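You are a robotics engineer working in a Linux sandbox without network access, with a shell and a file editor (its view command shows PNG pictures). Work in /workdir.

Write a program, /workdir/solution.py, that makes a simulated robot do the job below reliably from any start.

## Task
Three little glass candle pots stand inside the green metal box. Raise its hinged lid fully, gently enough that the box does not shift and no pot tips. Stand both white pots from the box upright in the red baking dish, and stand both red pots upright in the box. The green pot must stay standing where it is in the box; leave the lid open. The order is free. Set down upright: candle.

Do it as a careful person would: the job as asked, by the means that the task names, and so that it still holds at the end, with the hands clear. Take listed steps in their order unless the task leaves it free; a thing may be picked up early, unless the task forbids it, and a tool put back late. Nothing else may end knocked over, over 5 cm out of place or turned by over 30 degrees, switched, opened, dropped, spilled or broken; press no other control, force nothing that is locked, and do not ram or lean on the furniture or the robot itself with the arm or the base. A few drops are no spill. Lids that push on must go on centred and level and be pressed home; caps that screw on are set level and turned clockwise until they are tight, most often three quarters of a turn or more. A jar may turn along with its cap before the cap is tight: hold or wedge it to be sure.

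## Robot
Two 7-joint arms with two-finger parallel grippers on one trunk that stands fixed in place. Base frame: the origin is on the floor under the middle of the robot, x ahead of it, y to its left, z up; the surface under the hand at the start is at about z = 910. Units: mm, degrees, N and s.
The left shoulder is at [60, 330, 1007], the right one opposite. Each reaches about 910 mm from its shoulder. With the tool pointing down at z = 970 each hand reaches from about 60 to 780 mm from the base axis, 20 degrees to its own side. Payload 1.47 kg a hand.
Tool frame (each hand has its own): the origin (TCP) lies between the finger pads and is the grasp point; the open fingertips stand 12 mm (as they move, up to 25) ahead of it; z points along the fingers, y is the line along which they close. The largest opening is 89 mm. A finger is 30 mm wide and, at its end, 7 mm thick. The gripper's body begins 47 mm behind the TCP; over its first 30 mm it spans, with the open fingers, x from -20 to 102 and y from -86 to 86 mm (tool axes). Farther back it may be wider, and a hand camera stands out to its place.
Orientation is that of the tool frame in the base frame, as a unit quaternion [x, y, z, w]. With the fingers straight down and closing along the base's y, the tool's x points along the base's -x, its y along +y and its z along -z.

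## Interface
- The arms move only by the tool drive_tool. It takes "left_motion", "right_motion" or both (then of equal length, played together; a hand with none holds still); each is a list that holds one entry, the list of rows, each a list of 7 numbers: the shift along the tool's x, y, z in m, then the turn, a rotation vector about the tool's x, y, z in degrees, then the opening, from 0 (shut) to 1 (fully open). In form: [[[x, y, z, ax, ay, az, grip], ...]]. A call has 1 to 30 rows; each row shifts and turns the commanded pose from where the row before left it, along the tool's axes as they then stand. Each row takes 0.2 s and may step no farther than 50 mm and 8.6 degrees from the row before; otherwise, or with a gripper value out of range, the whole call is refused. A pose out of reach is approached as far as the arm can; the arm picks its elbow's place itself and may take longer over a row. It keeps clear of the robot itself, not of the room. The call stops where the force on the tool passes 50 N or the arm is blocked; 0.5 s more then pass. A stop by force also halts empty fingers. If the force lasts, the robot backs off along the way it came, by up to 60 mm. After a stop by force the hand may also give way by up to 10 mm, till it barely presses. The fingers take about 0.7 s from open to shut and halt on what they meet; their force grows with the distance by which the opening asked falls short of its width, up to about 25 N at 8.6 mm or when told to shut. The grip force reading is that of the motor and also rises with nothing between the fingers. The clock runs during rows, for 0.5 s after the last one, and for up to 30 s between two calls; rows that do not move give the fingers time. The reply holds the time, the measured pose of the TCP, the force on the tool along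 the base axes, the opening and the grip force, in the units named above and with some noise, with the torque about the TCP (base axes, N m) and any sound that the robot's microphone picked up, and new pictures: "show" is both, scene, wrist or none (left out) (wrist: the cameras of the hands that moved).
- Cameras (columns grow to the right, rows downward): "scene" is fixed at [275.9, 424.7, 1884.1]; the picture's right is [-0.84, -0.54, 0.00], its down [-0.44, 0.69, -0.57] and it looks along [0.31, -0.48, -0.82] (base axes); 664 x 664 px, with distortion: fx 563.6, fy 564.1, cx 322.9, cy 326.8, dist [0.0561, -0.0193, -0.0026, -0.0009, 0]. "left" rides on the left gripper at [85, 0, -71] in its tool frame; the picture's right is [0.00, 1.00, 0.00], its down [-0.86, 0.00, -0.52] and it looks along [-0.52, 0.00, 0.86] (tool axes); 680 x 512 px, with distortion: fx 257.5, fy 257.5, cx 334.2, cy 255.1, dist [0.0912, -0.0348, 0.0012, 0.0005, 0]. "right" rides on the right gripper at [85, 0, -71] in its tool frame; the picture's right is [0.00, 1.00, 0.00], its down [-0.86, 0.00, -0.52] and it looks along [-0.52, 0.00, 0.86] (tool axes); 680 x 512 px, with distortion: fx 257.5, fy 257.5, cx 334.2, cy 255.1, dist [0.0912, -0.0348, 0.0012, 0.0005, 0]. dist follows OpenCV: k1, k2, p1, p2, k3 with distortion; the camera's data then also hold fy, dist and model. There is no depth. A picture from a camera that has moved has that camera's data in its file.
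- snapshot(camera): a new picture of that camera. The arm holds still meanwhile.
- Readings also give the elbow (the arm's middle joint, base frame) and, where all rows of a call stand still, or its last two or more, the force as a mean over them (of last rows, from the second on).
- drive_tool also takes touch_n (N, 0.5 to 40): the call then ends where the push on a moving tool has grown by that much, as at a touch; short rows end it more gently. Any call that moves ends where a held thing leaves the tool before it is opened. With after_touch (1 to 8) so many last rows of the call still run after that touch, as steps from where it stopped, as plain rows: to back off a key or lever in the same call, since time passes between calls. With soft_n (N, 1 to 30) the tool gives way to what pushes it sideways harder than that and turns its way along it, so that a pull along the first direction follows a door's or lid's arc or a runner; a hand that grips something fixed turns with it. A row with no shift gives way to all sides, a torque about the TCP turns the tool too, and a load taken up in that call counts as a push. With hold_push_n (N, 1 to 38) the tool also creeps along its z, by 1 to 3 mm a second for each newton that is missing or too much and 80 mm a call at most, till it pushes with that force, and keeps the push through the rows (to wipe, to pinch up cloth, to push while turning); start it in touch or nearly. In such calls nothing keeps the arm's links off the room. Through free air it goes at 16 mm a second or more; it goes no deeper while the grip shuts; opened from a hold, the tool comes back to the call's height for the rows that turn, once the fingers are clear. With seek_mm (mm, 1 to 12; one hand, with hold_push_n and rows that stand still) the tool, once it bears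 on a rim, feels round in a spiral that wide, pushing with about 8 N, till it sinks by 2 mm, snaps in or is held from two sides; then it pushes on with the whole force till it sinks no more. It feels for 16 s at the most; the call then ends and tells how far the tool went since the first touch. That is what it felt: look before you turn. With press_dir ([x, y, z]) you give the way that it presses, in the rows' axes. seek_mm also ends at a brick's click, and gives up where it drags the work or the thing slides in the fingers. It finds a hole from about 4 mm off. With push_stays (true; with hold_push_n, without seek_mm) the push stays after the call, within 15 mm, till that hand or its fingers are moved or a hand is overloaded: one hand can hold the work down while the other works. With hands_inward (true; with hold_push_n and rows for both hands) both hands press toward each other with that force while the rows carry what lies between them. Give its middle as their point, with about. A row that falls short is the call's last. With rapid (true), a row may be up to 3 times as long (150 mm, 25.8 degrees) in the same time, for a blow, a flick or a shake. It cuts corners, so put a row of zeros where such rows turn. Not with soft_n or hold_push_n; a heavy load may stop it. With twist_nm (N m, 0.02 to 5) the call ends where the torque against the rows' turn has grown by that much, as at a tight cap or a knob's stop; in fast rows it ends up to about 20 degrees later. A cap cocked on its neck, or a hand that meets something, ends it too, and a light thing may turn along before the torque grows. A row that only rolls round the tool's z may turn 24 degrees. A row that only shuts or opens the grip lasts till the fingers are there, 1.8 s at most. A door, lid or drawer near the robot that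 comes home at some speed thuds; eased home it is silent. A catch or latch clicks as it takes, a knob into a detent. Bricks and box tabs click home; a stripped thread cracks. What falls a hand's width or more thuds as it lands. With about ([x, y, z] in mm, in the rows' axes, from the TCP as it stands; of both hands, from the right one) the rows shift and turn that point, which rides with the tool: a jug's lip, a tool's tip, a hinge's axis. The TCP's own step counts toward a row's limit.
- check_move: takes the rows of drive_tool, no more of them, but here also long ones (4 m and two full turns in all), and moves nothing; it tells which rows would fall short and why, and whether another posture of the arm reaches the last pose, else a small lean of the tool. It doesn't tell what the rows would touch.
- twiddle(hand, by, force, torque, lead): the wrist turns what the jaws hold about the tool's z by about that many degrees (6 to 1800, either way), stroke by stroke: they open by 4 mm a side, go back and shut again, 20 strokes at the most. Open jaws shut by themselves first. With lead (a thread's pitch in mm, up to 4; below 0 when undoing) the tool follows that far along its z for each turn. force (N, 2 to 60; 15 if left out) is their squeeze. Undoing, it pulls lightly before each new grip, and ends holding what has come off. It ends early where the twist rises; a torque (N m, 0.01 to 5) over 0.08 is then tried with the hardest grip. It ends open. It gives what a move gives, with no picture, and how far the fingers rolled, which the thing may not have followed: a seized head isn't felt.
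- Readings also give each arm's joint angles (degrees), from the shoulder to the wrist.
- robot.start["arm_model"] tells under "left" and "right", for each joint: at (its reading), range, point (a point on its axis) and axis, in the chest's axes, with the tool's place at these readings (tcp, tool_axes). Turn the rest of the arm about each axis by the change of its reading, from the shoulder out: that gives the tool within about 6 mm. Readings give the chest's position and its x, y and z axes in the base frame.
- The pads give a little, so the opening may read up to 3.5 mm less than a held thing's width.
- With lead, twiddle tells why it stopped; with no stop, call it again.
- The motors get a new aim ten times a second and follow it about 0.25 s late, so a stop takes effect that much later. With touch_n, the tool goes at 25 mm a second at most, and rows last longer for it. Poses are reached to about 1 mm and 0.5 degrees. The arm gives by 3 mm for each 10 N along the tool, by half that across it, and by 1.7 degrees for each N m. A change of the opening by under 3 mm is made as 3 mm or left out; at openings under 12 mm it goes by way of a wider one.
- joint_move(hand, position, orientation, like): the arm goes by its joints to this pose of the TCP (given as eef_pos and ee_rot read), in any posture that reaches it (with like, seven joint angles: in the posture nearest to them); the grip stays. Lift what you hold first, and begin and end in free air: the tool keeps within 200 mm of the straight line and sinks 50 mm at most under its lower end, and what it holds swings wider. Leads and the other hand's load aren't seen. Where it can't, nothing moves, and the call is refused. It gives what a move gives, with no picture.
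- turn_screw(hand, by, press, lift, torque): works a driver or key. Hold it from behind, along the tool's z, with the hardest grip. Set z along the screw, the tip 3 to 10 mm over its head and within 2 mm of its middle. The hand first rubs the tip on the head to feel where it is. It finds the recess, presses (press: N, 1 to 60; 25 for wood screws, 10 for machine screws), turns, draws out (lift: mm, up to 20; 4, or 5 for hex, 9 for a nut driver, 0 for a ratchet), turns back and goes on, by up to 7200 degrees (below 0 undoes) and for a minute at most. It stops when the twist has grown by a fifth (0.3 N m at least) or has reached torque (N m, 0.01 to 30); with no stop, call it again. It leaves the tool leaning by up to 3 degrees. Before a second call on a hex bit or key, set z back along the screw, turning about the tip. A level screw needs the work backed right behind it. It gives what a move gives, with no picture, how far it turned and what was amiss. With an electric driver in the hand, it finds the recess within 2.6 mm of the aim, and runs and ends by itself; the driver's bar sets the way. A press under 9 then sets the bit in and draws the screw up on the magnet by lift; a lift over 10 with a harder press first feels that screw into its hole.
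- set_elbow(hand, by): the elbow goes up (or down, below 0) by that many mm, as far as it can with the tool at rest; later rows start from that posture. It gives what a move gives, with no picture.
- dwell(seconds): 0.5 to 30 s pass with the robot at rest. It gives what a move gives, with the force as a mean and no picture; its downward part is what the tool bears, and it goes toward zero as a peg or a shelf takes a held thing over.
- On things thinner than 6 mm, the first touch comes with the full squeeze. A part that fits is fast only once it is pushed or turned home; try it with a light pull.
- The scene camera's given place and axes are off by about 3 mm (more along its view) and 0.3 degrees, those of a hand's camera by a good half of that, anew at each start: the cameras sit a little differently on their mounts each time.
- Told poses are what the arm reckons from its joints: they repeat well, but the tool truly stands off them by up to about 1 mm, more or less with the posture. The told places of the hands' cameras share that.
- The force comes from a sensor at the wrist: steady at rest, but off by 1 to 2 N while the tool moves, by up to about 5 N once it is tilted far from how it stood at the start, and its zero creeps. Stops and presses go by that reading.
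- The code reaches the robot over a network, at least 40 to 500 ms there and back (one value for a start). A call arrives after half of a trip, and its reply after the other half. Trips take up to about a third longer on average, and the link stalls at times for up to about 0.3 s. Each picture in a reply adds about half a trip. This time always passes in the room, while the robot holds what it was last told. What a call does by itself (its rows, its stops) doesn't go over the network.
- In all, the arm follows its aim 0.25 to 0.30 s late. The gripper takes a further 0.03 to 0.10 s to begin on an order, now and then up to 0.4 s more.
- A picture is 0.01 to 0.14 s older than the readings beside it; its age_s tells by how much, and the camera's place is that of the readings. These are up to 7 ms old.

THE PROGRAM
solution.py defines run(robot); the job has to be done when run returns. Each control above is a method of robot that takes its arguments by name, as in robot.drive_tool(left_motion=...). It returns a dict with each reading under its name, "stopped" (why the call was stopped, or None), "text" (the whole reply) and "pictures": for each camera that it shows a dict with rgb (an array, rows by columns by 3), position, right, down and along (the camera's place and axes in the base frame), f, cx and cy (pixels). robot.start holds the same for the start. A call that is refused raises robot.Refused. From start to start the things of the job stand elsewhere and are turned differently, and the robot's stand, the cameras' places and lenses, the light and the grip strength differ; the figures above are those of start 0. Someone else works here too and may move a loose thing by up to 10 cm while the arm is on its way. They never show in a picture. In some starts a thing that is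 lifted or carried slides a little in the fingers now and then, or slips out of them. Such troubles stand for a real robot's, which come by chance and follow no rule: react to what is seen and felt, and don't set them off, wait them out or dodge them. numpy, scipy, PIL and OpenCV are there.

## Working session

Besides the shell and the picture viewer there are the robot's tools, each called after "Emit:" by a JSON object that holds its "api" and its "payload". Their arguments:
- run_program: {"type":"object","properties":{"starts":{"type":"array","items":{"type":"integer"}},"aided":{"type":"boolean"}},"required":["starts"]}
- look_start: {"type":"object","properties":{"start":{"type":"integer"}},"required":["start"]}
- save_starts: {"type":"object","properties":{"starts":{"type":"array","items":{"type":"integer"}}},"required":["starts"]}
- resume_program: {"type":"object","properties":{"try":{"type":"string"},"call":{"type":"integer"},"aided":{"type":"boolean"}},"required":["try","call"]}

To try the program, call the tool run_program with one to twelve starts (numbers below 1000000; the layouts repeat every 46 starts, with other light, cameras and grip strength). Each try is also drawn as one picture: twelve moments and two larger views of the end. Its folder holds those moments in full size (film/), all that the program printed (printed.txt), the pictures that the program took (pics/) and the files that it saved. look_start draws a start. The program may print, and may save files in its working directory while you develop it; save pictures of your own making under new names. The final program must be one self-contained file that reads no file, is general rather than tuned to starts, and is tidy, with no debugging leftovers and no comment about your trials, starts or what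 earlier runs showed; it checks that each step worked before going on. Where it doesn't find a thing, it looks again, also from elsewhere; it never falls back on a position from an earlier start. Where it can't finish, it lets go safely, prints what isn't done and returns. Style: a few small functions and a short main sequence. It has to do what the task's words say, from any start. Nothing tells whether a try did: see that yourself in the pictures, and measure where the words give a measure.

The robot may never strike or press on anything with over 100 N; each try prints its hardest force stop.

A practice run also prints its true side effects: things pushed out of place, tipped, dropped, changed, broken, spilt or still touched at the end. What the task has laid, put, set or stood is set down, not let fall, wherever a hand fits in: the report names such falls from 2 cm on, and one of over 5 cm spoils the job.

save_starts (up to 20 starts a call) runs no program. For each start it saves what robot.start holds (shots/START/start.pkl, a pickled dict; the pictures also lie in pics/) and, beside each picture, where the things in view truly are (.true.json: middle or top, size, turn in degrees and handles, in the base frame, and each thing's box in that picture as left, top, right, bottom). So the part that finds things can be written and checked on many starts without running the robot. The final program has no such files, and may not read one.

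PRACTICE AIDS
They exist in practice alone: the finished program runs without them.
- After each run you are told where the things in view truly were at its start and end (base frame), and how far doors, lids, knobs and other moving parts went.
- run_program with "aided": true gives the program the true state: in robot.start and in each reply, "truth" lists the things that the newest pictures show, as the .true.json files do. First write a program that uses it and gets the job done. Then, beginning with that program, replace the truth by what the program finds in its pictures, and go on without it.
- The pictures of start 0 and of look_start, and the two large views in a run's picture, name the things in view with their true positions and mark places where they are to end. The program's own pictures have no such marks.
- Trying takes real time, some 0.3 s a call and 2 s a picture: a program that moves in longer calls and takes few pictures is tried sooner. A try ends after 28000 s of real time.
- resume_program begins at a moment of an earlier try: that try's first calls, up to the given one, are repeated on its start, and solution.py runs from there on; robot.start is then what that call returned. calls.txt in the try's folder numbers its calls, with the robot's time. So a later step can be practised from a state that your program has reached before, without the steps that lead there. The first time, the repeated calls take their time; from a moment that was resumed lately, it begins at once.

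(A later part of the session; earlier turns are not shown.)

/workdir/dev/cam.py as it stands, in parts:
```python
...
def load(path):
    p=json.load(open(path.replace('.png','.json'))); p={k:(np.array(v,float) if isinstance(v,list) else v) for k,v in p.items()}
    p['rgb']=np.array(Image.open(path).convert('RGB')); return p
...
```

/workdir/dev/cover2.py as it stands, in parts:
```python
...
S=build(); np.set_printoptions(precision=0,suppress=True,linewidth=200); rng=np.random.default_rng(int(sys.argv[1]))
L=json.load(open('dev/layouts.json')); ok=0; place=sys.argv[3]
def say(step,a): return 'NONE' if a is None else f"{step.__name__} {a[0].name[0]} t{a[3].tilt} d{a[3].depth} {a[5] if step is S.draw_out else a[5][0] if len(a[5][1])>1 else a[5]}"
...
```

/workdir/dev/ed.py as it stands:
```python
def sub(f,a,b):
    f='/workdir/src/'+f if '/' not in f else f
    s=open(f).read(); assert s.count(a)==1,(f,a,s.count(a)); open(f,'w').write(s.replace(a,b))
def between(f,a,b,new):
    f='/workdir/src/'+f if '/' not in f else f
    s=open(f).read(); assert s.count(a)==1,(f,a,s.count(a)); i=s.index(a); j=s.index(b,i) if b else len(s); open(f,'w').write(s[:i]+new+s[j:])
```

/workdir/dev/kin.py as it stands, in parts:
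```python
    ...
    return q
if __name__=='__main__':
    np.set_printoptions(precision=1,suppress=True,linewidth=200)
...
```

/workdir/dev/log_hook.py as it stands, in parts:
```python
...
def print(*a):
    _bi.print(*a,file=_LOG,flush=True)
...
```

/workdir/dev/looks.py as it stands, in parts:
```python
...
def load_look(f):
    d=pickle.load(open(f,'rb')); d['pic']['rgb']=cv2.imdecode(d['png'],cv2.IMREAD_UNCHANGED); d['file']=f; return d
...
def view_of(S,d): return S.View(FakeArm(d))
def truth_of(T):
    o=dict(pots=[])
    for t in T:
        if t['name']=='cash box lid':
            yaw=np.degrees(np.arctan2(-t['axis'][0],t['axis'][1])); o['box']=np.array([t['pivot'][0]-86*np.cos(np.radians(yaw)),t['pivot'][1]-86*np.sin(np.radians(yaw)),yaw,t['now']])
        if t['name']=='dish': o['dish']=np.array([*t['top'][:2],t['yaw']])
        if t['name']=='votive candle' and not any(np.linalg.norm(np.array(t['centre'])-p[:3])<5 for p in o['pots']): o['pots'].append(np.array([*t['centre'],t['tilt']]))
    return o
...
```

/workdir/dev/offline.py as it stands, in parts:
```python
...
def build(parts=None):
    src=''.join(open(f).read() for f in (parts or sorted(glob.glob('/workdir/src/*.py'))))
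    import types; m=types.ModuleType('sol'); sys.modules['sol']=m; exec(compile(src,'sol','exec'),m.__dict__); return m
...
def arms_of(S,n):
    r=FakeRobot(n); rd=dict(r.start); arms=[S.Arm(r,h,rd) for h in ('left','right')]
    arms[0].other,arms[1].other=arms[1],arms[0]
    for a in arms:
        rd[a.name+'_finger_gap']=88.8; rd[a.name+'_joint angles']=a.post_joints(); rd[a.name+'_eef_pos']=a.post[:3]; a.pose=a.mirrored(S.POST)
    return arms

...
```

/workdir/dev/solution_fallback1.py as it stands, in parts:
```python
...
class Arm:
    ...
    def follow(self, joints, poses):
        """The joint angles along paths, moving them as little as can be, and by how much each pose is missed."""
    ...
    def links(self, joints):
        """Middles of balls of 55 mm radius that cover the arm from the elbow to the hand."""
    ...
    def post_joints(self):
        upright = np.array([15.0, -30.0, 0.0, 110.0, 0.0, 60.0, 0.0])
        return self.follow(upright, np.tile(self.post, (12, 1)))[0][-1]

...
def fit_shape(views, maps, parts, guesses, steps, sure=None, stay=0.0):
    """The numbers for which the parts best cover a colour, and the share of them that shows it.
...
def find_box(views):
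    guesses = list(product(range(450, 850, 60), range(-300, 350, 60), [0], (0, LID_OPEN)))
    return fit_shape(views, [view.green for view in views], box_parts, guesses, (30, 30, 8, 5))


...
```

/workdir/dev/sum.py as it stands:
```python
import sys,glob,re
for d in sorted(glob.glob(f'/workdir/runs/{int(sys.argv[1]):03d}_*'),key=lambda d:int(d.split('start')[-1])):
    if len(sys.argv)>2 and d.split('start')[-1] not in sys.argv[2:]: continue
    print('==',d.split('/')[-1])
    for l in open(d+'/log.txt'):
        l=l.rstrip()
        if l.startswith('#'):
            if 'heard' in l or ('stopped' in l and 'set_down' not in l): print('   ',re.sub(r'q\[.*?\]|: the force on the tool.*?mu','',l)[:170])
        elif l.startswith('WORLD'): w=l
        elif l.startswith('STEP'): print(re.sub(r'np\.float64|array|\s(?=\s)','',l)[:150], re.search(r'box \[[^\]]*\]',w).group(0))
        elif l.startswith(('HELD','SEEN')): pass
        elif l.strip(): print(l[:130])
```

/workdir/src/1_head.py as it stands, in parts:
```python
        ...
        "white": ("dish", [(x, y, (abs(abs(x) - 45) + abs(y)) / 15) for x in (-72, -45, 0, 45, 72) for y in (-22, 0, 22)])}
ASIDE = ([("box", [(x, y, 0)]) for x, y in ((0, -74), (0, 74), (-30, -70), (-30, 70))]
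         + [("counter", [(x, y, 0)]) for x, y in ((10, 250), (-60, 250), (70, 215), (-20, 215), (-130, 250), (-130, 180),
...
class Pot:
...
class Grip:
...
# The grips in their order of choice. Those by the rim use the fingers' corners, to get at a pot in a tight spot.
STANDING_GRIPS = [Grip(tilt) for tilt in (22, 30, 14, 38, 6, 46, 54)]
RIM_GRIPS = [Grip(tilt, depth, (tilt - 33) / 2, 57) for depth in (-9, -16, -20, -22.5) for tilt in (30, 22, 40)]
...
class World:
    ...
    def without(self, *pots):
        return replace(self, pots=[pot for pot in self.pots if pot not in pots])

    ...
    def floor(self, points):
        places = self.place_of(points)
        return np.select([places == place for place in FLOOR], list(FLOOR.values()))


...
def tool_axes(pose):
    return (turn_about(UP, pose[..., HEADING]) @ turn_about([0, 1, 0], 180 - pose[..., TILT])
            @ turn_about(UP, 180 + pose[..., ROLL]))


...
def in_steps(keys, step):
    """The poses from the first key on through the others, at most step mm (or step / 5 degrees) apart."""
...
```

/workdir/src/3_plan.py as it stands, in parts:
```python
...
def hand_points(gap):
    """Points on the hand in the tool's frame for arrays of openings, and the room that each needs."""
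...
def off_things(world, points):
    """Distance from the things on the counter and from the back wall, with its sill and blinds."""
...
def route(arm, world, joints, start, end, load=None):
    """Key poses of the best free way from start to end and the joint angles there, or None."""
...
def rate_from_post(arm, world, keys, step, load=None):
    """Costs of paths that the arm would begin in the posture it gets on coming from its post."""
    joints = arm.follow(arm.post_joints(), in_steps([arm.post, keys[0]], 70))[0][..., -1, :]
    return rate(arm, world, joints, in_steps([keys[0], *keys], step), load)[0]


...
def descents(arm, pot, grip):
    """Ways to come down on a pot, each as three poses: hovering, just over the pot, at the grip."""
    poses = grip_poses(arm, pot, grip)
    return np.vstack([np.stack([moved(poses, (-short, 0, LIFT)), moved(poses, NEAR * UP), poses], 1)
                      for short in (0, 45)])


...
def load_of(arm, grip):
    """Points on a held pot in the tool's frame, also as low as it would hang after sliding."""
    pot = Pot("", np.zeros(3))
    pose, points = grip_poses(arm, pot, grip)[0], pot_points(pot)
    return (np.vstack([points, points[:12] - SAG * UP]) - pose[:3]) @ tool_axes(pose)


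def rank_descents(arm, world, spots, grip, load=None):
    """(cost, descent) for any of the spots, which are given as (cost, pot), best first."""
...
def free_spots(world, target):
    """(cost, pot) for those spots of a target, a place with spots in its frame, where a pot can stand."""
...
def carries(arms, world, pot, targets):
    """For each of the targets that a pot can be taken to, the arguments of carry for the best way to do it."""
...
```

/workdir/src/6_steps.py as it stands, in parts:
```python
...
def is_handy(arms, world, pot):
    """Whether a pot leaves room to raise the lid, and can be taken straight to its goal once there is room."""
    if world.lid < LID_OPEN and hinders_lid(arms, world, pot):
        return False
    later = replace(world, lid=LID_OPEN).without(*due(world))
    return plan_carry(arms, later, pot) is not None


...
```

Emit:
{"api": "run_program", "payload": {"starts": [1,5,7,11,14,13,15,16], "aided": true}}

```text
start 1: the program ran to its end; ended at 561 s after 203 calls; force stops 0; side effects: none; picture: runs/033_start1/film.png
truly, at the start (base frame, mm): cash box lid middle [648.0, -123.0, 986.0], turned to -0.0 degrees (shut 0.0, open 105.0); dish top [589.0, -375.0, 915.0], turned -7.0 degrees; votive candle middle [889.0, 230.0, 937.0], turned 26.0 degrees; votive candle middle [549.0, 292.0, 937.0], turned 12.0 degrees
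truly, at the end (base frame, mm): cash box lid middle [782.0, -123.0, 1044.0], turned to 105.0 degrees (shut 0.0, open 105.0); votive candle middle [542.0, -369.0, 942.0], turned -70.0 degrees; dish top [589.0, -375.0, 915.0], turned -7.0 degrees; votive candle middle [634.0, -379.0, 942.0], turned -78.0 degrees; votive candle middle [651.0, -197.0, 941.0], turned 36.0 degrees; cash box top [652.0, -124.0, 914.0], turned -90.0 degrees; votive candle middle [650.0, -52.0, 941.0], turned -55.0 degrees; votive candle middle [652.0, -124.0, 941.0], turned 0.0 degrees; baking dish middle [589.0, -375.0, 939.0], turned -7.0 degrees; kettle lid middle [757.0, 615.0, 1061.0], turned -160.0 degrees; cash box middle [652.0, -124.0, 936.0], turned -90.0 degrees
truly, parts that move: cash box lid turns from 0 (shut) to 105 (open) degrees: -0 at the start, -0 to 105 on the way, 105 at the end; pull-out bread board slides from 0 (shut) to 300 (open) mm: 0 at the start, 0 to 0 on the way, 0 at the end; utensil drawer slides from 0 (shut) to 390 (open) mm: 0 at the start, 0 to 0 on the way, 0 at the end; blind vane seven turns from 0 (shut) to 70 (open) degrees: 0 at the start, 0 to 0 on the way, 0 at the end; blind vane six turns from 0 (shut) to 70 (open) degrees: 0 at the start, 0 to 0 on the way, 0 at the end; blind vane eight turns from 0 (shut) to 70 (open) degrees: 0 at the start, 0 to 0 on the way, 0 at the end; blind vane five turns from 0 (shut) to 70 (open) degrees: 0 at the start, 0 to 0 on the way, 0 at the end; blind vane nine turns from 0 (shut) to 70 (open) degrees: 0 at the start, 0 to 0 on the way, 0 at the end
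{"the right hand's move ended early: stopped in row 24 (right hand): the force on the tool c": 1, 'the red pot is not where it was': 1, 'Done.': 1}

start 5: the program ran to its end; ended at 446 s after 174 calls; force stops 0; side effects: none; picture: runs/033_start5/film.png
truly, at the start (base frame, mm): cash box lid middle [548.0, -133.0, 986.0], turned to -0.0 degrees (shut 0.0, open 105.0); dish top [506.0, -363.0, 915.0], turned 2.0 degrees; votive candle middle [751.0, 289.0, 937.0], turned 45.0 degrees; votive candle middle [373.0, 181.0, 937.0], turned -119.0 degrees; baking dish middle [506.0, -363.0, 939.0], turned 2.0 degrees; cash box middle [550.0, -133.0, 936.0], turned -90.0 degrees
truly, at the end (base frame, mm): cash box lid middle [681.0, -133.0, 1044.0], turned to 105.0 degrees (shut 0.0, open 105.0); votive candle middle [462.0, -380.0, 942.0], turned -86.0 degrees; dish top [507.0, -379.0, 915.0], turned 1.0 degrees; votive candle middle [552.0, -378.0, 942.0], turned -69.0 degrees; votive candle middle [551.0, -62.0, 941.0], turned -23.0 degrees; cash box top [551.0, -134.0, 914.0], turned -89.0 degrees; votive candle middle [554.0, -210.0, 941.0], turned -114.0 degrees; votive candle middle [551.0, -134.0, 941.0], turned 1.0 degrees; baking dish middle [507.0, -379.0, 939.0], turned 1.0 degrees; kettle lid middle [657.0, 615.0, 1061.0], turned -160.0 degrees; stove kettle middle [670.0, 620.0, 1038.0], turned -160.0 degrees; cash box middle [551.0, -134.0, 936.0], turned -89.0 degrees; pepper shaker middle [740.0, -403.0, 948.0], turned 0.0 degrees
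truly, parts that move: cash box lid turns from 0 (shut) to 105 (open) degrees: -0 at the start, -0 to 105 on the way, 105 at the end; blind vane seven turns from 0 (shut) to 70 (open) degrees: 0 at the start, 0 to 0 on the way, 0 at the end; blind vane eight turns from 0 (shut) to 70 (open) degrees: 0 at the start, 0 to 0 on the way, 0 at the end; blind vane six turns from 0 (shut) to 70 (open) degrees: 0 at the start, 0 to 0 on the way, 0 at the end; blind vane nine turns from 0 (shut) to 70 (open) degrees: 0 at the start, 0 to 0 on the way, 0 at the end; blind vane five turns from 0 (shut) to 70 (open) degrees: 0 at the start, 0 to 0 on the way, 0 at the end
{'Done.': 1}

start 7: the program ran to its end; ended at 471 s after 191 calls; force stops 0; side effects: none; picture: runs/033_start7/film.png
truly, at the start (base frame, mm): cash box lid middle [583.0, 50.0, 986.0], turned to -0.0 degrees (shut 0.0, open 105.0); dish top [407.0, -212.0, 915.0], turned 175.0 degrees; votive candle middle [747.0, 438.0, 937.0], turned -131.0 degrees; votive candle middle [391.0, 222.0, 937.0], turned -116.0 degrees; baking dish middle [407.0, -212.0, 939.0], turned 175.0 degrees; cash box middle [585.0, 50.0, 936.0], turned -90.0 degrees
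truly, at the end (base frame, mm): cash box lid middle [716.0, 51.0, 1044.0], turned to 105.0 degrees (shut 0.0, open 105.0); votive candle middle [452.0, -218.0, 942.0], turned 17.0 degrees; dish top [407.0, -212.0, 915.0], turned 175.0 degrees; votive candle middle [363.0, -211.0, 942.0], turned 13.0 degrees; votive candle middle [589.0, -23.0, 941.0], turned 147.0 degrees; cash box top [586.0, 50.0, 914.0], turned -89.0 degrees; votive candle middle [589.0, 123.0, 941.0], turned -170.0 degrees; votive candle middle [586.0, 50.0, 941.0], turned 1.0 degrees; baking dish middle [407.0, -212.0, 939.0], turned 175.0 degrees; kettle lid middle [657.0, 715.0, 1061.0], turned -160.0 degrees; sponge middle [735.0, -540.0, 925.0]
truly, parts that move: cash box lid turns from 0 (shut) to 105 (open) degrees: -0 at the start, -0 to 105 on the way, 105 at the end; pull-out bread board slides from 0 (shut) to 300 (open) mm: 0 at the start, 0 to 0 on the way, 0 at the end; utensil drawer slides from 0 (shut) to 390 (open) mm: 0 at the start, 0 to 0 on the way, 0 at the end; blind vane six turns from 0 (shut) to 70 (open) degrees: 0 at the start, 0 to 0 on the way, 0 at the end; blind vane five turns from 0 (shut) to 70 (open) degrees: 0 at the start, 0 to 0 on the way, 0 at the end; blind vane seven turns from 0 (shut) to 70 (open) degrees: 0 at the start, 0 to 0 on the way, 0 at the end; blind vane four turns from 0 (shut) to 70 (open) degrees: 0 at the start, 0 to 0 on the way, 0 at the end; blind vane eight turns from 0 (shut) to 70 (open) degrees: 0 at the start, 0 to 0 on the way, 0 at the end
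{'Done.': 1}

start 11: the program ran to its end; ended at 482 s after 182 calls; force stops 0; side effects: none; picture: runs/033_start11/film.png
truly, at the start (base frame, mm): cash box lid middle [648.0, 53.0, 986.0], turned to -0.0 degrees (shut 0.0, open 105.0); dish top [605.0, -332.0, 915.0], turned -150.0 degrees; votive candle middle [783.0, 157.0, 937.0], turned 106.0 degrees; votive candle middle [423.0, 274.0, 937.0], turned -55.0 degrees
truly, at the end (base frame, mm): cash box lid middle [781.0, 53.0, 1044.0], turned to 105.0 degrees (shut 0.0, open 105.0); votive candle middle [643.0, -309.0, 942.0], turned -76.0 degrees; dish top [605.0, -332.0, 915.0], turned -150.0 degrees; votive candle middle [568.0, -355.0, 942.0], turned -70.0 degrees; votive candle middle [652.0, 128.0, 941.0], turned 50.0 degrees; cash box top [651.0, 53.0, 914.0], turned -90.0 degrees; votive candle middle [651.0, -19.0, 941.0], turned -38.0 degrees; votive candle middle [651.0, 53.0, 941.0], turned 0.0 degrees; baking dish middle [605.0, -332.0, 939.0], turned -150.0 degrees; kettle lid middle [757.0, 615.0, 1061.0], turned -160.0 degrees
truly, parts that move: cash box lid turns from 0 (shut) to 105 (open) degrees: -0 at the start, -0 to 105 on the way, 105 at the end; blind vane two turns from 0 (shut) to 70 (open) degrees: 0 at the start, 0 to 0 on the way, 0 at the end; blind vane three turns from 0 (shut) to 70 (open) degrees: 0 at the start, 0 to 0 on the way, 0 at the end; blind vane one turns from 0 (shut) to 70 (open) degrees: 0 at the start, 0 to 0 on the way, 0 at the end; blind vane four turns from 0 (shut) to 70 (open) degrees: 0 at the start, 0 to 0 on the way, 0 at the end
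{'the red pot is not where it was': 1, 'Done.': 1}

start 14: the program ran to its end; ended at 553 s after 219 calls; force stops 0; side effects: none; picture: runs/033_start14/film.png
truly, at the start (base frame, mm): cash box lid middle [746.0, 50.0, 986.0], turned to -0.0 degrees (shut 0.0, open 105.0); dish top [696.0, -270.0, 915.0], turned -157.0 degrees; votive candle middle [809.0, 392.0, 937.0], turned -105.0 degrees; votive candle middle [602.0, 125.0, 937.0], turned -70.0 degrees
truly, at the end (base frame, mm): cash box lid middle [879.0, 49.0, 1044.0], turned to 105.0 degrees (shut 0.0, open 105.0); votive candle middle [660.0, -289.0, 942.0], turned 75.0 degrees; votive candle middle [742.0, -251.0, 942.0], turned -70.0 degrees; votive candle middle [751.0, 122.0, 941.0], turned 162.0 degrees; cash box top [749.0, 51.0, 914.0], turned -90.0 degrees; votive candle middle [751.0, -25.0, 941.0], turned -37.0 degrees; votive candle middle [749.0, 51.0, 941.0], turned 0.0 degrees; baking dish middle [696.0, -270.0, 939.0], turned -157.0 degrees
truly, parts that move: cash box lid turns from 0 (shut) to 105 (open) degrees: -0 at the start, -0 to 105 on the way, 105 at the end; pull-out bread board slides from 0 (shut) to 300 (open) mm: 0 at the start, 0 to 0 on the way, 0 at the end; utensil drawer slides from 0 (shut) to 390 (open) mm: 0 at the start, 0 to 0 on the way, 0 at the end; blind vane four turns from 0 (shut) to 70 (open) degrees: 0 at the start, 0 to 0 on the way, 0 at the end; blind vane three turns from 0 (shut) to 70 (open) degrees: 0 at the start, 0 to 0 on the way, 0 at the end; blind vane five turns from 0 (shut) to 70 (open) degrees: 0 at the start, 0 to 0 on the way, 0 at the end; blind vane two turns from 0 (shut) to 70 (open)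 degrees: 0 at the start, 0 to 0 on the way, 0 at the end; blind vane one turns from 0 (shut) to 70 (open) degrees: 0 at the start, 0 to 0 on the way, 0 at the end
{'the red pot slipped out of the fingers': 1, 'Done.': 1}

start 13: the program ran to its end; ended at 360 s after 151 calls; force stops 0; side effects: none; picture: runs/033_start13/film.png
truly, at the start (base frame, mm): cash box lid middle [598.0, 18.0, 986.0], turned to -0.0 degrees (shut 0.0, open 105.0); dish top [555.0, -353.0, 915.0], turned 0.0 degrees; votive candle middle [656.0, 310.0, 937.0], turned -125.0 degrees; votive candle middle [386.0, 294.0, 937.0], turned 6.0 degrees; cash box middle [600.0, 18.0, 936.0], turned -90.0 degrees
truly, at the end (base frame, mm): cash box lid middle [731.0, 19.0, 1044.0], turned to 105.0 degrees (shut 0.0, open 105.0); votive candle middle [508.0, -350.0, 942.0], turned -60.0 degrees; dish top [555.0, -353.0, 915.0], turned 0.0 degrees; votive candle middle [601.0, -351.0, 942.0], turned -59.0 degrees; votive candle middle [601.0, -57.0, 941.0], turned 172.0 degrees; cash box top [601.0, 18.0, 914.0], turned -90.0 degrees; votive candle middle [602.0, 89.0, 941.0], turned -51.0 degrees; votive candle middle [601.0, 18.0, 941.0], turned 0.0 degrees; baking dish middle [555.0, -353.0, 939.0], turned 0.0 degrees; kettle lid middle [707.0, 615.0, 1061.0], turned -160.0 degrees; stove kettle middle [720.0, 620.0, 1038.0], turned -160.0 degrees
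truly, parts that move: cash box lid turns from 0 (shut) to 105 (open) degrees: -0 at the start, -0 to 105 on the way, 105 at the end; pull-out bread board slides from 0 (shut) to 300 (open) mm: 0 at the start, 0 to 0 on the way, 0 at the end; utensil drawer slides from 0 (shut) to 390 (open) mm: 0 at the start, 0 to 0 on the way, 0 at the end
{'Done.': 1}

start 15: the program ran to its end; ended at 513 s after 201 calls; force stops 0; side effects: none; picture: runs/033_start15/film.png
truly, at the start (base frame, mm): cash box lid middle [598.0, 80.0, 986.0], turned to -0.0 degrees (shut 0.0, open 105.0); dish top [472.0, -198.0, 915.0], turned 176.0 degrees; votive candle middle [787.0, 268.0, 937.0], turned -72.0 degrees; votive candle middle [664.0, 260.0, 937.0], turned -123.0 degrees; baking dish middle [472.0, -198.0, 939.0], turned 176.0 degrees
truly, at the end (base frame, mm): cash box lid middle [731.0, 81.0, 1044.0], turned to 105.0 degrees (shut 0.0, open 105.0); votive candle middle [519.0, -201.0, 942.0], turned 6.0 degrees; dish top [472.0, -198.0, 915.0], turned 176.0 degrees; votive candle middle [428.0, -198.0, 942.0], turned 26.0 degrees; votive candle middle [605.0, 156.0, 941.0], turned -104.0 degrees; cash box top [601.0, 80.0, 914.0], turned -90.0 degrees; votive candle middle [606.0, 6.0, 941.0], turned -106.0 degrees; votive candle middle [601.0, 80.0, 941.0], turned 0.0 degrees; baking dish middle [472.0, -198.0, 939.0], turned 176.0 degrees; kettle lid middle [707.0, 665.0, 1061.0], turned -160.0 degrees
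truly, parts that move: cash box lid turns from 0 (shut) to 105 (open) degrees: -0 at the start, -0 to 105 on the way, 105 at the end; pull-out bread board slides from 0 (shut) to 300 (open) mm: 0 at the start, 0 to 0 on the way, 0 at the end; utensil drawer slides from 0 (shut) to 390 (open) mm: 0 at the start, 0 to 0 on the way, 0 at the end; blind vane five turns from 0 (shut) to 70 (open) degrees: 0 at the start, 0 to 0 on the way, 0 at the end; blind vane four turns from 0 (shut) to 70 (open) degrees: 0 at the start, 0 to 0 on the way, 0 at the end; blind vane six turns from 0 (shut) to 70 (open) degrees: 0 at the start, 0 to 0 on the way, 0 at the end; blind vane three turns from 0 (shut) to 70 (open) degrees: 0 at the start, 0 to 0 on the way, 0 at the end; blind vane seven turns from 0 (shut) to 70 (open) degrees: 0 at the start, 0 to 0 on the way, 0 at the end
{"the left hand's move ended early: stopped in row 5 (left hand): the held thing left the to": 1, 'Done.': 1}

start 16: the program ran to its end; ended at 381 s after 160 calls; force stops 0; side effects: none; picture: runs/033_start16/film.png
truly, at the start (base frame, mm): cash box lid middle [648.0, 167.0, 986.0], turned to -0.0 degrees (shut 0.0, open 105.0); dish top [591.0, -161.0, 915.0], turned 39.0 degrees; votive candle middle [535.0, 387.0, 937.0], turned 73.0 degrees; votive candle middle [440.0, 382.0, 937.0], turned -66.0 degrees; baking dish middle [591.0, -161.0, 939.0], turned 39.0 degrees
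truly, at the end (base frame, mm): cash box lid middle [782.0, 166.0, 1044.0], turned to 105.0 degrees (shut 0.0, open 105.0); votive candle middle [626.0, -132.0, 942.0], turned 19.0 degrees; dish top [591.0, -161.0, 915.0], turned 39.0 degrees; votive candle middle [559.0, -188.0, 942.0], turned 25.0 degrees; votive candle middle [654.0, 96.0, 941.0], turned -6.0 degrees; cash box top [652.0, 166.0, 914.0], turned -90.0 degrees; votive candle middle [652.0, 240.0, 941.0], turned -142.0 degrees; votive candle middle [652.0, 166.0, 941.0], turned 0.0 degrees; baking dish middle [591.0, -161.0, 939.0], turned 39.0 degrees; cash box middle [652.0, 166.0, 936.0], turned -90.0 degrees
truly, parts that move: cash box lid turns from 0 (shut) to 105 (open) degrees: -0 at the start, -0 to 105 on the way, 105 at the end; blind vane two turns from 0 (shut) to 70 (open) degrees: 0 at the start, 0 to 0 on the way, 0 at the end; blind vane one turns from 0 (shut) to 70 (open) degrees: 0 at the start, 0 to 0 on the way, 0 at the end; blind vane three turns from 0 (shut) to 70 (open) degrees: 0 at the start, 0 to 0 on the way, 0 at the end
{'Done.': 1}
```

```bash
cd /workdir; python dev/sum.py 33 1 5 7 11 14 15 | cut -c1-150; cat dev/gaps.py
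```

```text
== 033_start1
STEP raise_lid left (30,) (-58, -72, 58) (-6, 43, 52, 100) 46s box [ 650.8 -118.9    0.3]
    #17 70s raise_lid/reach_in r [ 617.2 -222.9  995.5] F[0.4, 0.2, 1.5] g88.7/0  stopped in row 24 (right hand)  [(-0.0, [736.0, -123.0])]
the right hand's move ended early: stopped in row 24 (right hand): the force on the tool changed by as much as was asked; the comm
STEP raise_lid left (30,) (-58, -72, 58) (-6, 43, 52, 100) 42s box [ 651.2 -119.5    0.3]
STEP carry right white[ 650. -198. 914.] (6, 0.0) [73. 6.] dish 9s box [ 652.9 -121.9    0.9]
STEP carry right white[649. -47. 914.] (6, 0.0) [66. 6.] dish 6s box [ 653.  -121.7    1. ]
STEP carry left red[891. 233. 910.] (38, 0.0) [-7. 38.] box 3s box [ 652.7 -121.7    0.8]
the red pot is not where it was
STEP carry left red[554. 292. 910.] (14, 0.0) [-4. 14.] box 11s box [ 653.4 -121.6    0.8]
STEP carry left red[920. 308. 910.] (54, 0.0) [-11. 54.] ('counter', 10, 250) 11s box [ 653.1 -121.4    0.9]
STEP carry right red[664. 130. 910.] (22, 0.0) [37. 22.] box 5s box [ 653.1 -121.7    0.9]
Done.
END
== 033_start5
STEP shove_dish right [ 512. -445. 968.] 2s box [ 550.4 -134.4   -0.5]
STEP raise_lid left (30,) (-58, -88, 52) (-6, 43, 52, 100) 46s box [ 550.6 -134.5   -0.2]
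STEP carry right white[ 555. -209. 914.] (6, 0.0) [64. 6.] dish 11s box [ 552.4 -136.2    0.4]
STEP carry right white[553. -59. 914.] (6, 0.0) [79. 6.] dish 6s box [ 552.5 -136.4    0.4]
STEP carry left red[755. 288. 910.] (14, 0.0) [-3. 14.] box 6s box [ 552.7 -136.2    0.5]
STEP carry right red[375. 184. 910.] (6, 0.0) [58. 6.] box 5s box [ 552.5 -136.5    0.5]
Done.
END
== 033_start7
STEP carry left red[390. 224. 910.] (6, 0.0) [-18. 6.] ('counter', 10, 250) 24s box [586.3  48.1   0.4]
STEP raise_lid left (30,) (-58, -55, 52) (-6, 25, 52, 100) 36s box [585.9  47.3   0. ]
STEP carry left white[588. -28. 914.] (6, 0.0) [-74. 6.] dish 9s box [587.8  47.9   0.1]
STEP carry left white[587. 125. 914.] (6, 0.0) [-71. 6.] dish 7s box [588.4  49.7  -0. ]
STEP carry left red[748. 441. 910.] (14, 0.0) [ 9. 14.] box 5s box [588.5  49.5   0.1]
STEP carry left red[596. 300. 910.] (6, 0.0) [-3. 6.] box 3s box [588.4  49.6   0. ]
Done.
END
== 033_start11
STEP draw_out left red[788. 158. 910.] (30, -1.5) [ 7. 30.] [28. 0. 0.] 15s box [651.2  52.6   0.3]
STEP draw_out left red[806. 156. 910.] (30, -1.5) [-3. 30.] [28. 0. 0.] 15s box [651.7  52.8   0.5]
the red pot is not where it was
STEP raise_lid right (30,) (-58, -55, 52) (-6, 25, 52, 100) 41s box [651.2  52.6   0.1]
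STEP carry right white[655. 128. 914.] (22, 0.0) [78. 22.] dish 11s box [655.4  52.2   0.5]
STEP carry right white[655. -24. 914.] (6, 0.0) [67. 6.] dish 6s box [655.3  51.8   0.3]
STEP carry left red[795. 257. 910.] (22, 0.0) [-26. 22.] box 5s box [655.4  52.5   0.3]
STEP carry right red[424. 274. 910.] (22, 0.0) [59. 22.] box 6s box [655.2  52.4   0.5]
Done.
END
== 033_start14
STEP raise_lid right (36,) (-58, -55, 52) (-26, 34, 34, 100) 53s box [747.7  48.9  -0.6]
STEP carry right white[748. -31. 914.] (30, 0.0) [74. 30.] dish 13s box [751.3  48.2  -0.8]
STEP carry left white[750. 120. 914.] (22, 0.0) [-67. 22.] ('box', -30, 70) 16s box [751.   48.7  -0.9]
STEP carry left white[726. 127. 914.] (22, 0.0) [-67. 22.] ('box', -30, -70) 19s box [751.1  48.3  -0.9]
STEP carry right white[722. -28. 914.] (22, 0.0) [55. 22.] dish 5s box [750.8  48.   -0.7]
STEP carry left red[811. 390. 910.] (30, 0.0) [ 5. 30.] box 5s box [751.3  48.5  -0.9]
    #164 431s carry/rise/back_out l [ 805.6  390.6 1009.6] F[0.6, -1.0, 0.4] g35.7/0  stopped in row 8 (left hand): the held thing left the tool; the 
the red pot slipped out of the fingers
STEP carry left red[814. 386. 910.] (30, 0.0) [ 4. 30.] box 5s box [750.9  48.2  -0.8]
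STEP carry right red[601. 121. 910.] (30, 0.0) [40. 30.] box 5s box [751.1  47.9  -0.6]
Done.
END
== 033_start15
STEP raise_lid left (30,) (-58, -55, 52) (-6, 25, 52, 100) 41s box [601.   81.6   0.3]
STEP carry left white[604. 3. 914.] (6, 0.0) [-81. 6.] dish 13s box [603.9  81.6   0.6]
STEP carry left white[605. 157. 914.] (14, 0.0) [-68. 14.] dish 6s box [604.4  82.    0.5]
the left hand's move ended early: stopped in row 5 (left hand): the held thing left the tool; the commanded pose is now the measur
STEP draw_out left white[572. 158. 914.] (22, -5.5) [-59. 22.] [ 26. -11. 0.] 6s box [604.3  82.1   0.5]
STEP carry left white[602. 148. 914.] (14, 0.0) [-59. 14.] dish 6s box [604.4  82.3   0.5]
STEP carry left red[792. 270. 910.] (22, 0.0) [-45. 22.] box 5s box [604.6  82.4   0.5]
STEP carry left red[666. 261. 910.] (6, 0.0) [-86. 6.] box 3s box [604.2  82.2   0.4]
Done.
END
import sys,glob,re
for d in sorted(sum([glob.glob(f'runs/{p}') for p in sys.argv[1:]],[])):
    o=[];g=None
    for l in open(d+'/log.txt'):
        m=re.match(r'#\d+ \d+s (\S+) . \[([^\]]*)\] F\[[^\]]*\] g([\d.]+)/(\d+)',l)
        if not m: continue
        gap=float(m[3]); z=float(m[2].split()[2])
        if 'take_up' in m[1] and 40<gap<55 and g is None: g=[gap,z]
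        elif g and 40<gap<55: g=g[:2]+[gap,z]
        elif g: o.append(f"{g[0]}>{g[2]}({g[3]-g[1]:+.0f})" if len(g)>2 else f'{g[0]}X'); g=None
    print(d[5:],*o)
```

```bash
cd /workdir; grep -E "^#(5|6|7|8|9|1[0-9]) |WORLD" runs/033_start1/log.txt | head -14 | cut -c1-200; grep -m3 WORLD runs/033_start11/log.txt | cut -c1-250; grep -E "draw_out|SEEN" runs/033_start11/log.txt | head -16 | cut -c1-150
cat > dev/t8.py <<'E'
import sys; sys.path.insert(0,'dev')
from offline import *
S=build(); np.set_printoptions(precision=0,suppress=True,linewidth=200)
arms=arms_of(S,11); l=json.load(open('dev/layouts.json'))['11']
w=S.World(np.array(l['box']),0.,np.array(l['dish']),[S.Pot('red',np.array([*p,910.])) for p in l['reds']],l['wall'],[]); pot=w.pots[0]; rest=w.without(pot)
for g in S.STANDING_GRIPS:
    a=arms[0]; t=S.rank_descents(a,rest,[(0,pot)],g)
    print(g.tilt,[(round(c,1),d[2,3].round(),d[2,0]-d[0,0], S.route(a,w,a.post_joints(),a.post,d[0]) is not None, np.isfinite(S.rate_from_post(a,rest,[d[0],d[0]],10,S.load_of(a,g)))) for c,d in t[:4]])
for p in S.carries(arms,w,pot,S.ASIDE): print(p[3],p[5], S.is_handy(arms,rest,S.replace(S.free_spots(rest,p[5])[0][1],colour='red')))
E
OMP_NUM_THREADS=1 python dev/t8.py | sed 's/np.float64//g;s/np.True_/T/g;s/np.False_/F/g'
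```

```text
WORLD box [ 650.8 -118.9    0.3] lid 0.0 dish [ 585.5 -374.5   -7.2] wall 966.0 [('red', [890.5, 232.0, 910.0], ''), ('red', [553.0, 292.5, 910.0], '')] []
#7 44s raise_lid/travel l [ 567.1 -118.6 1087.7] F[0.5, -0.1, 0.2] g88.7/0 q[ 21  29  39  73 -46  70  65]   [(-0.0, [736.0, -123.0])] 
#8 45s raise_lid l [ 567.1 -119.  1088.2] F[0.2, 0.1, -0.3] g88.7/0 q[ 22  29  39  73 -46  70  65]   [(-0.0, [736.0, -123.0])] 
#10 48s raise_lid/travel l [ 533.5  -31.5 1046.3] F[0.4, 0.0, -0.4] g88.7/0 q[  9  -1  32 123 -86  27 102]   [(-0.0, [736.0, -123.0])] 
#11 53s raise_lid/travel r [ 615.8 -248.6 1088.6] F[0.2, 0.0, 0.2] g88.7/0 q[ 26   9 -33  94  38  75   3]   [(-0.0, [736.0, -123.0])] 
#12 54s raise_lid/home_in l [ 533.7  -32.  1046.3] F[0.7, -0.1, 0.1] g88.7/0 q[  9  -1  32 123 -85  27 102]   [(-0.0, [736.0, -123.0])] 
#13 56s raise_lid/home_in l [ 533.2  -33.2 1048.6] F[0.0, 0.0, -0.4] g88.7/0 q[  9  -1  32 123 -85  26 102]   [(-0.0, [736.0, -123.0])] 
#14 61s raise_lid/reach_in l [552.8 -34.6 947.8] F[0.4, 0.1, 0.0] g88.7/0 q[  11   13   32  122 -109   33  123]   [(-0.0, [736.0, -123.0])] 
#15 63s raise_lid/home_in r [ 615.9 -248.7 1088.5] F[0.3, -0.1, 0.0] g88.7/0 q[ 26   9 -33  94  38  75   3]   [(-0.0, [736.0, -123.0])] 
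#16 64s raise_lid/home_in r [ 616.7 -248.9 1088.2] F[0.1, -0.2, 0.2] g88.7/0 q[ 26   9 -33  94  38  75   3]   [(-0.0, [736.0, -123.0])] 
#17 70s raise_lid/reach_in r [ 617.2 -222.9  995.5] F[0.4, 0.2, 1.5] g88.7/0 q[ 28  12 -30 106  42  62  -3] stopped in row 24 (right hand): the force on the tool changed by as mu  [(-0.0, [736.0, -123
#18 75s raise_lid/back_out r [ 615.9 -249.9 1088.2] F[0.3, 0.1, -0.1] g88.7/0 q[ 25   9 -31  95  38  74   3]   [(-0.0, [736.0, -123.0])] 
#19 81s raise_lid/back_out l [ 533.4  -33.7 1048.5] F[0.3, -0.2, 0.0] g88.7/0 q[ 10  -1  32 122 -85  26 102]   [(-0.0, [736.0, -123.0])] 
WORLD box [ 651.2 -119.5    0.3] lid 0.0 dish [ 586.  -374.8   -7.3] wall 966.0 [('red', [891.5, 233.0, 910.0], ''), ('red', [552.0, 292.0, 910.0], '')] []
WORLD box [651.2  52.6   0.3] lid 0.0 dish [ 602.  -330.7   30.5] wall 968.0 [('red', [424.0, 273.5, 910.0], ''), ('red', [788.5, 157.5, 910.0], '')] []
WORLD box [651.7  52.8   0.5] lid 0.0 dish [ 602.  -330.5   30.5] wall 968.0 [('red', [424.5, 273.5, 910.0], ''), ('red', [806.5, 156.0, 910.0], '')] []
WORLD box [651.2  52.6   0.1] lid 0.0 dish [ 602.1 -330.6   30.5] wall 968.0 [('red', [794.5, 257.0, 910.0], ''), ('red', [424.5, 273.5, 910.0], '')] []
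STEP draw_out left red[788. 158. 910.] (30, -1.5) [ 7. 30.] [28.  0.  0.] 15s
#7 30s draw_out/travel l [ 790.6  157.5 1065.2] F[-0.1, 0.4, 0.4] g56.8/0 q[ 18  37  -2  60 -12  55  27]    
#8 32s draw_out/close_on l [ 790.5  157.4 1065.2] F[-0.2, 0.3, 0.2] g56.8/0 q[ 18  37  -2  60 -12  55  27]    
SEEN [(0.96, 'red', array([-5.2, -0.4]), 1.0)]
#10 33s draw_out/close_on l [ 785.   157.4 1064. ] F[-0.4, 0.4, 0.4] g56.8/0 q[ 18  36  -3  63 -12  54  28]    
#11 36s draw_out/close_on l [ 784.9  156.6 1020.8] F[-0.1, 0.3, 0.2] g56.8/0 q[ 18  35  -3  70 -13  48  30]    
SEEN [(0.97, 'red', array([-0.6, -0.1]), 1.0)]
#13 38s draw_out/close_on l [ 784.9  157.9 1019.6] F[-0.2, 0.2, 0.3] g56.8/0 q[ 18  36  -3  69 -12  48  29]    
#14 41s draw_out/close_on l [784.2 157.6 973.5] F[-0.2, 0.3, 0.6] g56.8/0 q[ 18  37  -4  75 -13  41  30]    
SEEN [(0.92, 'red', array([0.1, 0.6]), 1.0)]
#16 44s draw_out/close_on l [784.2 157.5 973.7] F[0.1, 0.0, 0.6] g49.3/28 q[ 18  37  -4  75 -13  41  30]    
#17 47s draw_out l [812.4 157.6 973.4] F[-0.3, 0.3, -0.5] g49.3/28 q[ 17  44  -3  64 -12  46  28]    
#18 50s draw_out l [812.2 157.8 973.2] F[-0.3, 0.1, 0.0] g57.1/0 q[ 17  44  -3  64 -12  45  28]    
#19 53s draw_out/rise/back_out l [ 812.6  157.6 1062.8] F[-0.2, 0.3, 0.0] g57.1/0 q[ 17  46  -2  46 -10  61  25]    
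STEP draw_out left red[806. 156. 910.] (30, -1.5) [-3. 30.] [28.  0.  0.] 15s
#23 78s draw_out/travel l [ 763.2  156.7 1063.6] F[-0.4, -0.2, 0.0] g57.7/0 q[ 32  30 -23  74   8  49   7]    
22 []
30 []
14 []
38 []
6 []
46 []
54 []
```

```bash
cd /workdir; python - <<'E'
import sys; sys.path.insert(0,'dev')
from ed import *
sub('1_head.py',"STANDING_GRIPS = [Grip(tilt) for tilt in (22, 30, 14, 38, 6, 46, 54)]","STANDING_GRIPS = [Grip(tilt) for tilt in (22, 30, 14, 38, 6, 46, 54)] + [Grip(tilt, 5, 0, 60) for tilt in (22, 30, 14, 40)]")
sub('1_head.py',"((0, -74), (0, 74), (-30, -70), (-30, 70))","((0, -74), (-30, -70), (0, 74), (-30, 70))")
E
OMP_NUM_THREADS=1 python dev/t8.py | sed 's/np.float64//g;s/np.True_/T/g;s/np.False_/F/g' | tail -9 | cut -c1-150
cat > dev/p10.py <<'E'
"""error of the close look at the shut box"""
import sys; sys.path.insert(0,'dev')
from offline import *; from looks import *
S=build(); np.set_printoptions(precision=1,suppress=True,linewidth=200)
for d in sorted(sum([glob.glob(f'runs/{p}') for p in sys.argv[1:]],[])):
    L=[load_look(f) for f in sorted(glob.glob(d+'/look*.pkl'))]
    for i,l in enumerate(L):
        if 'raise_lid/look_at_place' in l['tag']:
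            T=truth_of(l['truth']); v=view_of(S,l); V=[view_of(S,x) for x in L[i-2:i]]
            b=S.find_box(V)[0]
            a,sh=S.fit_shape([v],[v.green],S.partial(S.box_parts,lid=0),[b[:3]],(10,10,4),stay=1000)
            print(d[5:],l['cam'],'survey',b[:3]-T['box'][:3],'close',a-T['box'][:3],round(sh,3))
E
OMP_NUM_THREADS=1 python dev/p10.py '033*' '032*' '029*'
```

```text
14 []
38 []
6 []
46 []
54 []
22 []
30 []
14 []
40 []
029_start1 left survey [0.7 4.  0.3] close [0.4 1.2 0.2] 0.971
029_start14 right survey [-0.3 -1.2 -0.8] close [-0.1 -1.  -0.2] 0.972
029_start3 right survey [-0.2  1.8  0. ] close [-0.5  1.1  0. ] 0.976
029_start4 left survey [ 1.8  1.  -0.3] close [ 1.1  2.  -0.1] 0.976
029_start5 left survey [ 0.7 -0.8 -0.1] close [ 0.6 -0.6 -0.1] 0.974
029_start7 left survey [ 1.  -2.7  0. ] close [ 0.8 -0.6  0. ] 0.973
032_start10 right survey [ 0.2 -4.7  0. ] close [-0.3 -0.4 -0. ] 0.961
032_start12 left survey [ 0.1  0.2 -0.1] close [-0.   0.3 -0.2] 0.975
032_start6 right survey [ 2.5 -0.1 -0.3] close [ 1.3 -0.3 -0.2] 0.973
032_start8 right survey [-0.9 -0.1 -0.1] close [-1.2 -0.3 -0. ] 0.967
032_start9 left survey [-0.8  0.7  0.8] close [1.7 1.4 0.1] 0.977
033_start1 left survey [0.8 4.1 0.3] close [0.3 1.4 0. ] 0.972
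033_start1 left survey [1.2 3.5 0.3] close [0.3 0.9 0.1] 0.971
033_start11 right survey [ 1.2 -0.4  0.1] close [-2.   0.7  0.1] 0.971
033_start13 left survey [ 1.6 -0.9 -0.4] close [ 0.6 -1.4 -0.3] 0.975
033_start14 right survey [-0.3 -1.1 -0.6] close [ 0.6 -0.8 -0.3] 0.973
033_start15 left survey [1.  1.6 0.3] close [1.2 1.8 0.3] 0.975
033_start16 right survey [ 3.9 -2.7  0.3] close [-1.2 -1.7 -0.1] 0.963
033_start5 left survey [ 0.7 -0.8 -0.1] close [ 0.5 -0.6 -0.1] 0.974
033_start7 left survey [ 0.9 -2.7  0. ] close [ 0.6 -0.3  0.2] 0.973
```

```bash
cd /workdir; cat > dev/t9.py <<'E'
import sys; sys.path.insert(0,'dev')
from offline import *
S=build(); np.set_printoptions(precision=0,suppress=True,linewidth=200)
def why(arm,world,keys,step=20,load=None):
    joints = arm.follow(arm.post_joints(), S.in_steps([arm.post, keys[0]], 70))[0][..., -1, :]
    poses=S.in_steps([keys[0],*keys],step); trace,miss=arm.follow(joints,poses); axes=np.swapaxes(S.tool_axes(poses),-1,-2)
    local,needs=S.hand_points(poses[...,S.GAP]); hand=local@axes+poses[...,None,:3]; links=arm.links(trace)
    r=np.minimum(S.off_things(world,hand),hand[...,2]-world.floor(poses[...,None,:3])-2)-needs; i=np.unravel_index(r.argmin(),r.shape)
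    rl=np.minimum(S.off_things(world,links),links[...,2]-910)-70
    return f"hand {r.min():.1f} at {local[i]} {hand[i]} links {rl.min():.0f} miss {miss.max():.0f} slack {np.minimum(trace-arm.range[:,0],arm.range[:,1]-trace).min():.0f} bend {trace[...,3].min():.0f} swing {np.abs(np.diff(trace,axis=0)).max():.0f}"
if __name__=='__main__':
    arms=arms_of(S,11); l=json.load(open('dev/layouts.json'))['11']; print(l)
    w=S.World(np.array(l['box']),0.,np.array(l['dish']),[S.Pot('red',np.array([*p,910.])) for p in l['reds']],l['wall'],[]); pot=w.pots[0]; rest=w.without(pot)
    for g in S.STANDING_GRIPS[2:3]+S.STANDING_GRIPS[7:10]:
        D=S.descents(arms[0],pot,g)
        for d in D[[3,6,9,28]]: print(g.tilt,g.depth,d[2,3].round(),why(arms[0],rest,list(d)))
E
OMP_NUM_THREADS=1 python dev/t9.py
```

```text
{'box': [650.0, 53.0, 0], 'dish': [605.0, -332.0, -150.0], 'wall': 918.0, 'reds': [[783.0, 157.0], [423.0, 274.0]]}
14 19.0 -73.0 hand -15.7 at [-15.  65. -37.] [714. 161. 978.] links -75 miss 277 slack 13 bend 10 swing 24
14 19.0 -43.0 hand -15.7 at [-15.  65. -37.] [721. 126. 978.] links 3 miss 131 slack 6 bend 3 swing 18
14 19.0 -13.0 hand -8.3 at [-25.  50. -47.] [737. 117. 986.] links 21 miss 107 slack 26 bend 23 swing 14
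14 19.0 -13.0 hand -8.3 at [-25.  50. -47.] [737. 117. 986.] links 21 miss 0 slack 40 bend 37 swing 8
22 5 -73.0 hand -11.3 at [-15.  51. -23.] [728. 164. 976.] links -9 miss 142 slack 15 bend 12 swing 25
22 5 -43.0 hand -7.5 at [-15.  51. -23.] [732. 136. 976.] links 29 miss 0 slack 40 bend 37 swing 6
22 5 -13.0 hand -5.8 at [-25.  50. -47.] [732. 118. 994.] links 28 miss 0 slack 54 bend 51 swing 4
22 5 -13.0 hand -5.8 at [-25.  50. -47.] [732. 118. 994.] links 28 miss 0 slack 64 bend 61 swing 3
30 5 -73.0 hand -10.6 at [-15.  51. -23.] [727. 166. 973.] links 34 miss 28 slack 17 bend 14 swing 17
30 5 -43.0 hand -11.8 at [-25.  25. -47.] [733. 170. 988.] links 23 miss 0 slack 62 bend 59 swing 3
30 5 -13.0 hand -11.8 at [-25.  50. -47.] [727. 119. 988.] links 19 miss 0 slack 73 bend 70 swing 2
30 5 -13.0 hand -11.8 at [-25.  50. -47.] [727. 119. 988.] links 19 miss 0 slack 79 bend 76 swing 3
14 5 -73.0 hand -10.6 at [-15.  51. -23.] [728. 162. 979.] links -80 miss 275 slack 10 bend 7 swing 24
14 5 -43.0 hand -5.7 at [-15.  51. -23.] [733. 134. 979.] links 19 miss 99 slack 10 bend 7 swing 17
14 5 -13.0 hand -5.0 at [110. -14. -88.] [ 869.  151. 1162.] links -0 miss 93 slack 1 bend -2 swing 17
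14 5 -13.0 hand -0.4 at [-25.  50. -47.] [ 737.  117. 1000.] links 34 miss 0 slack 31 bend 28 swing 12
```

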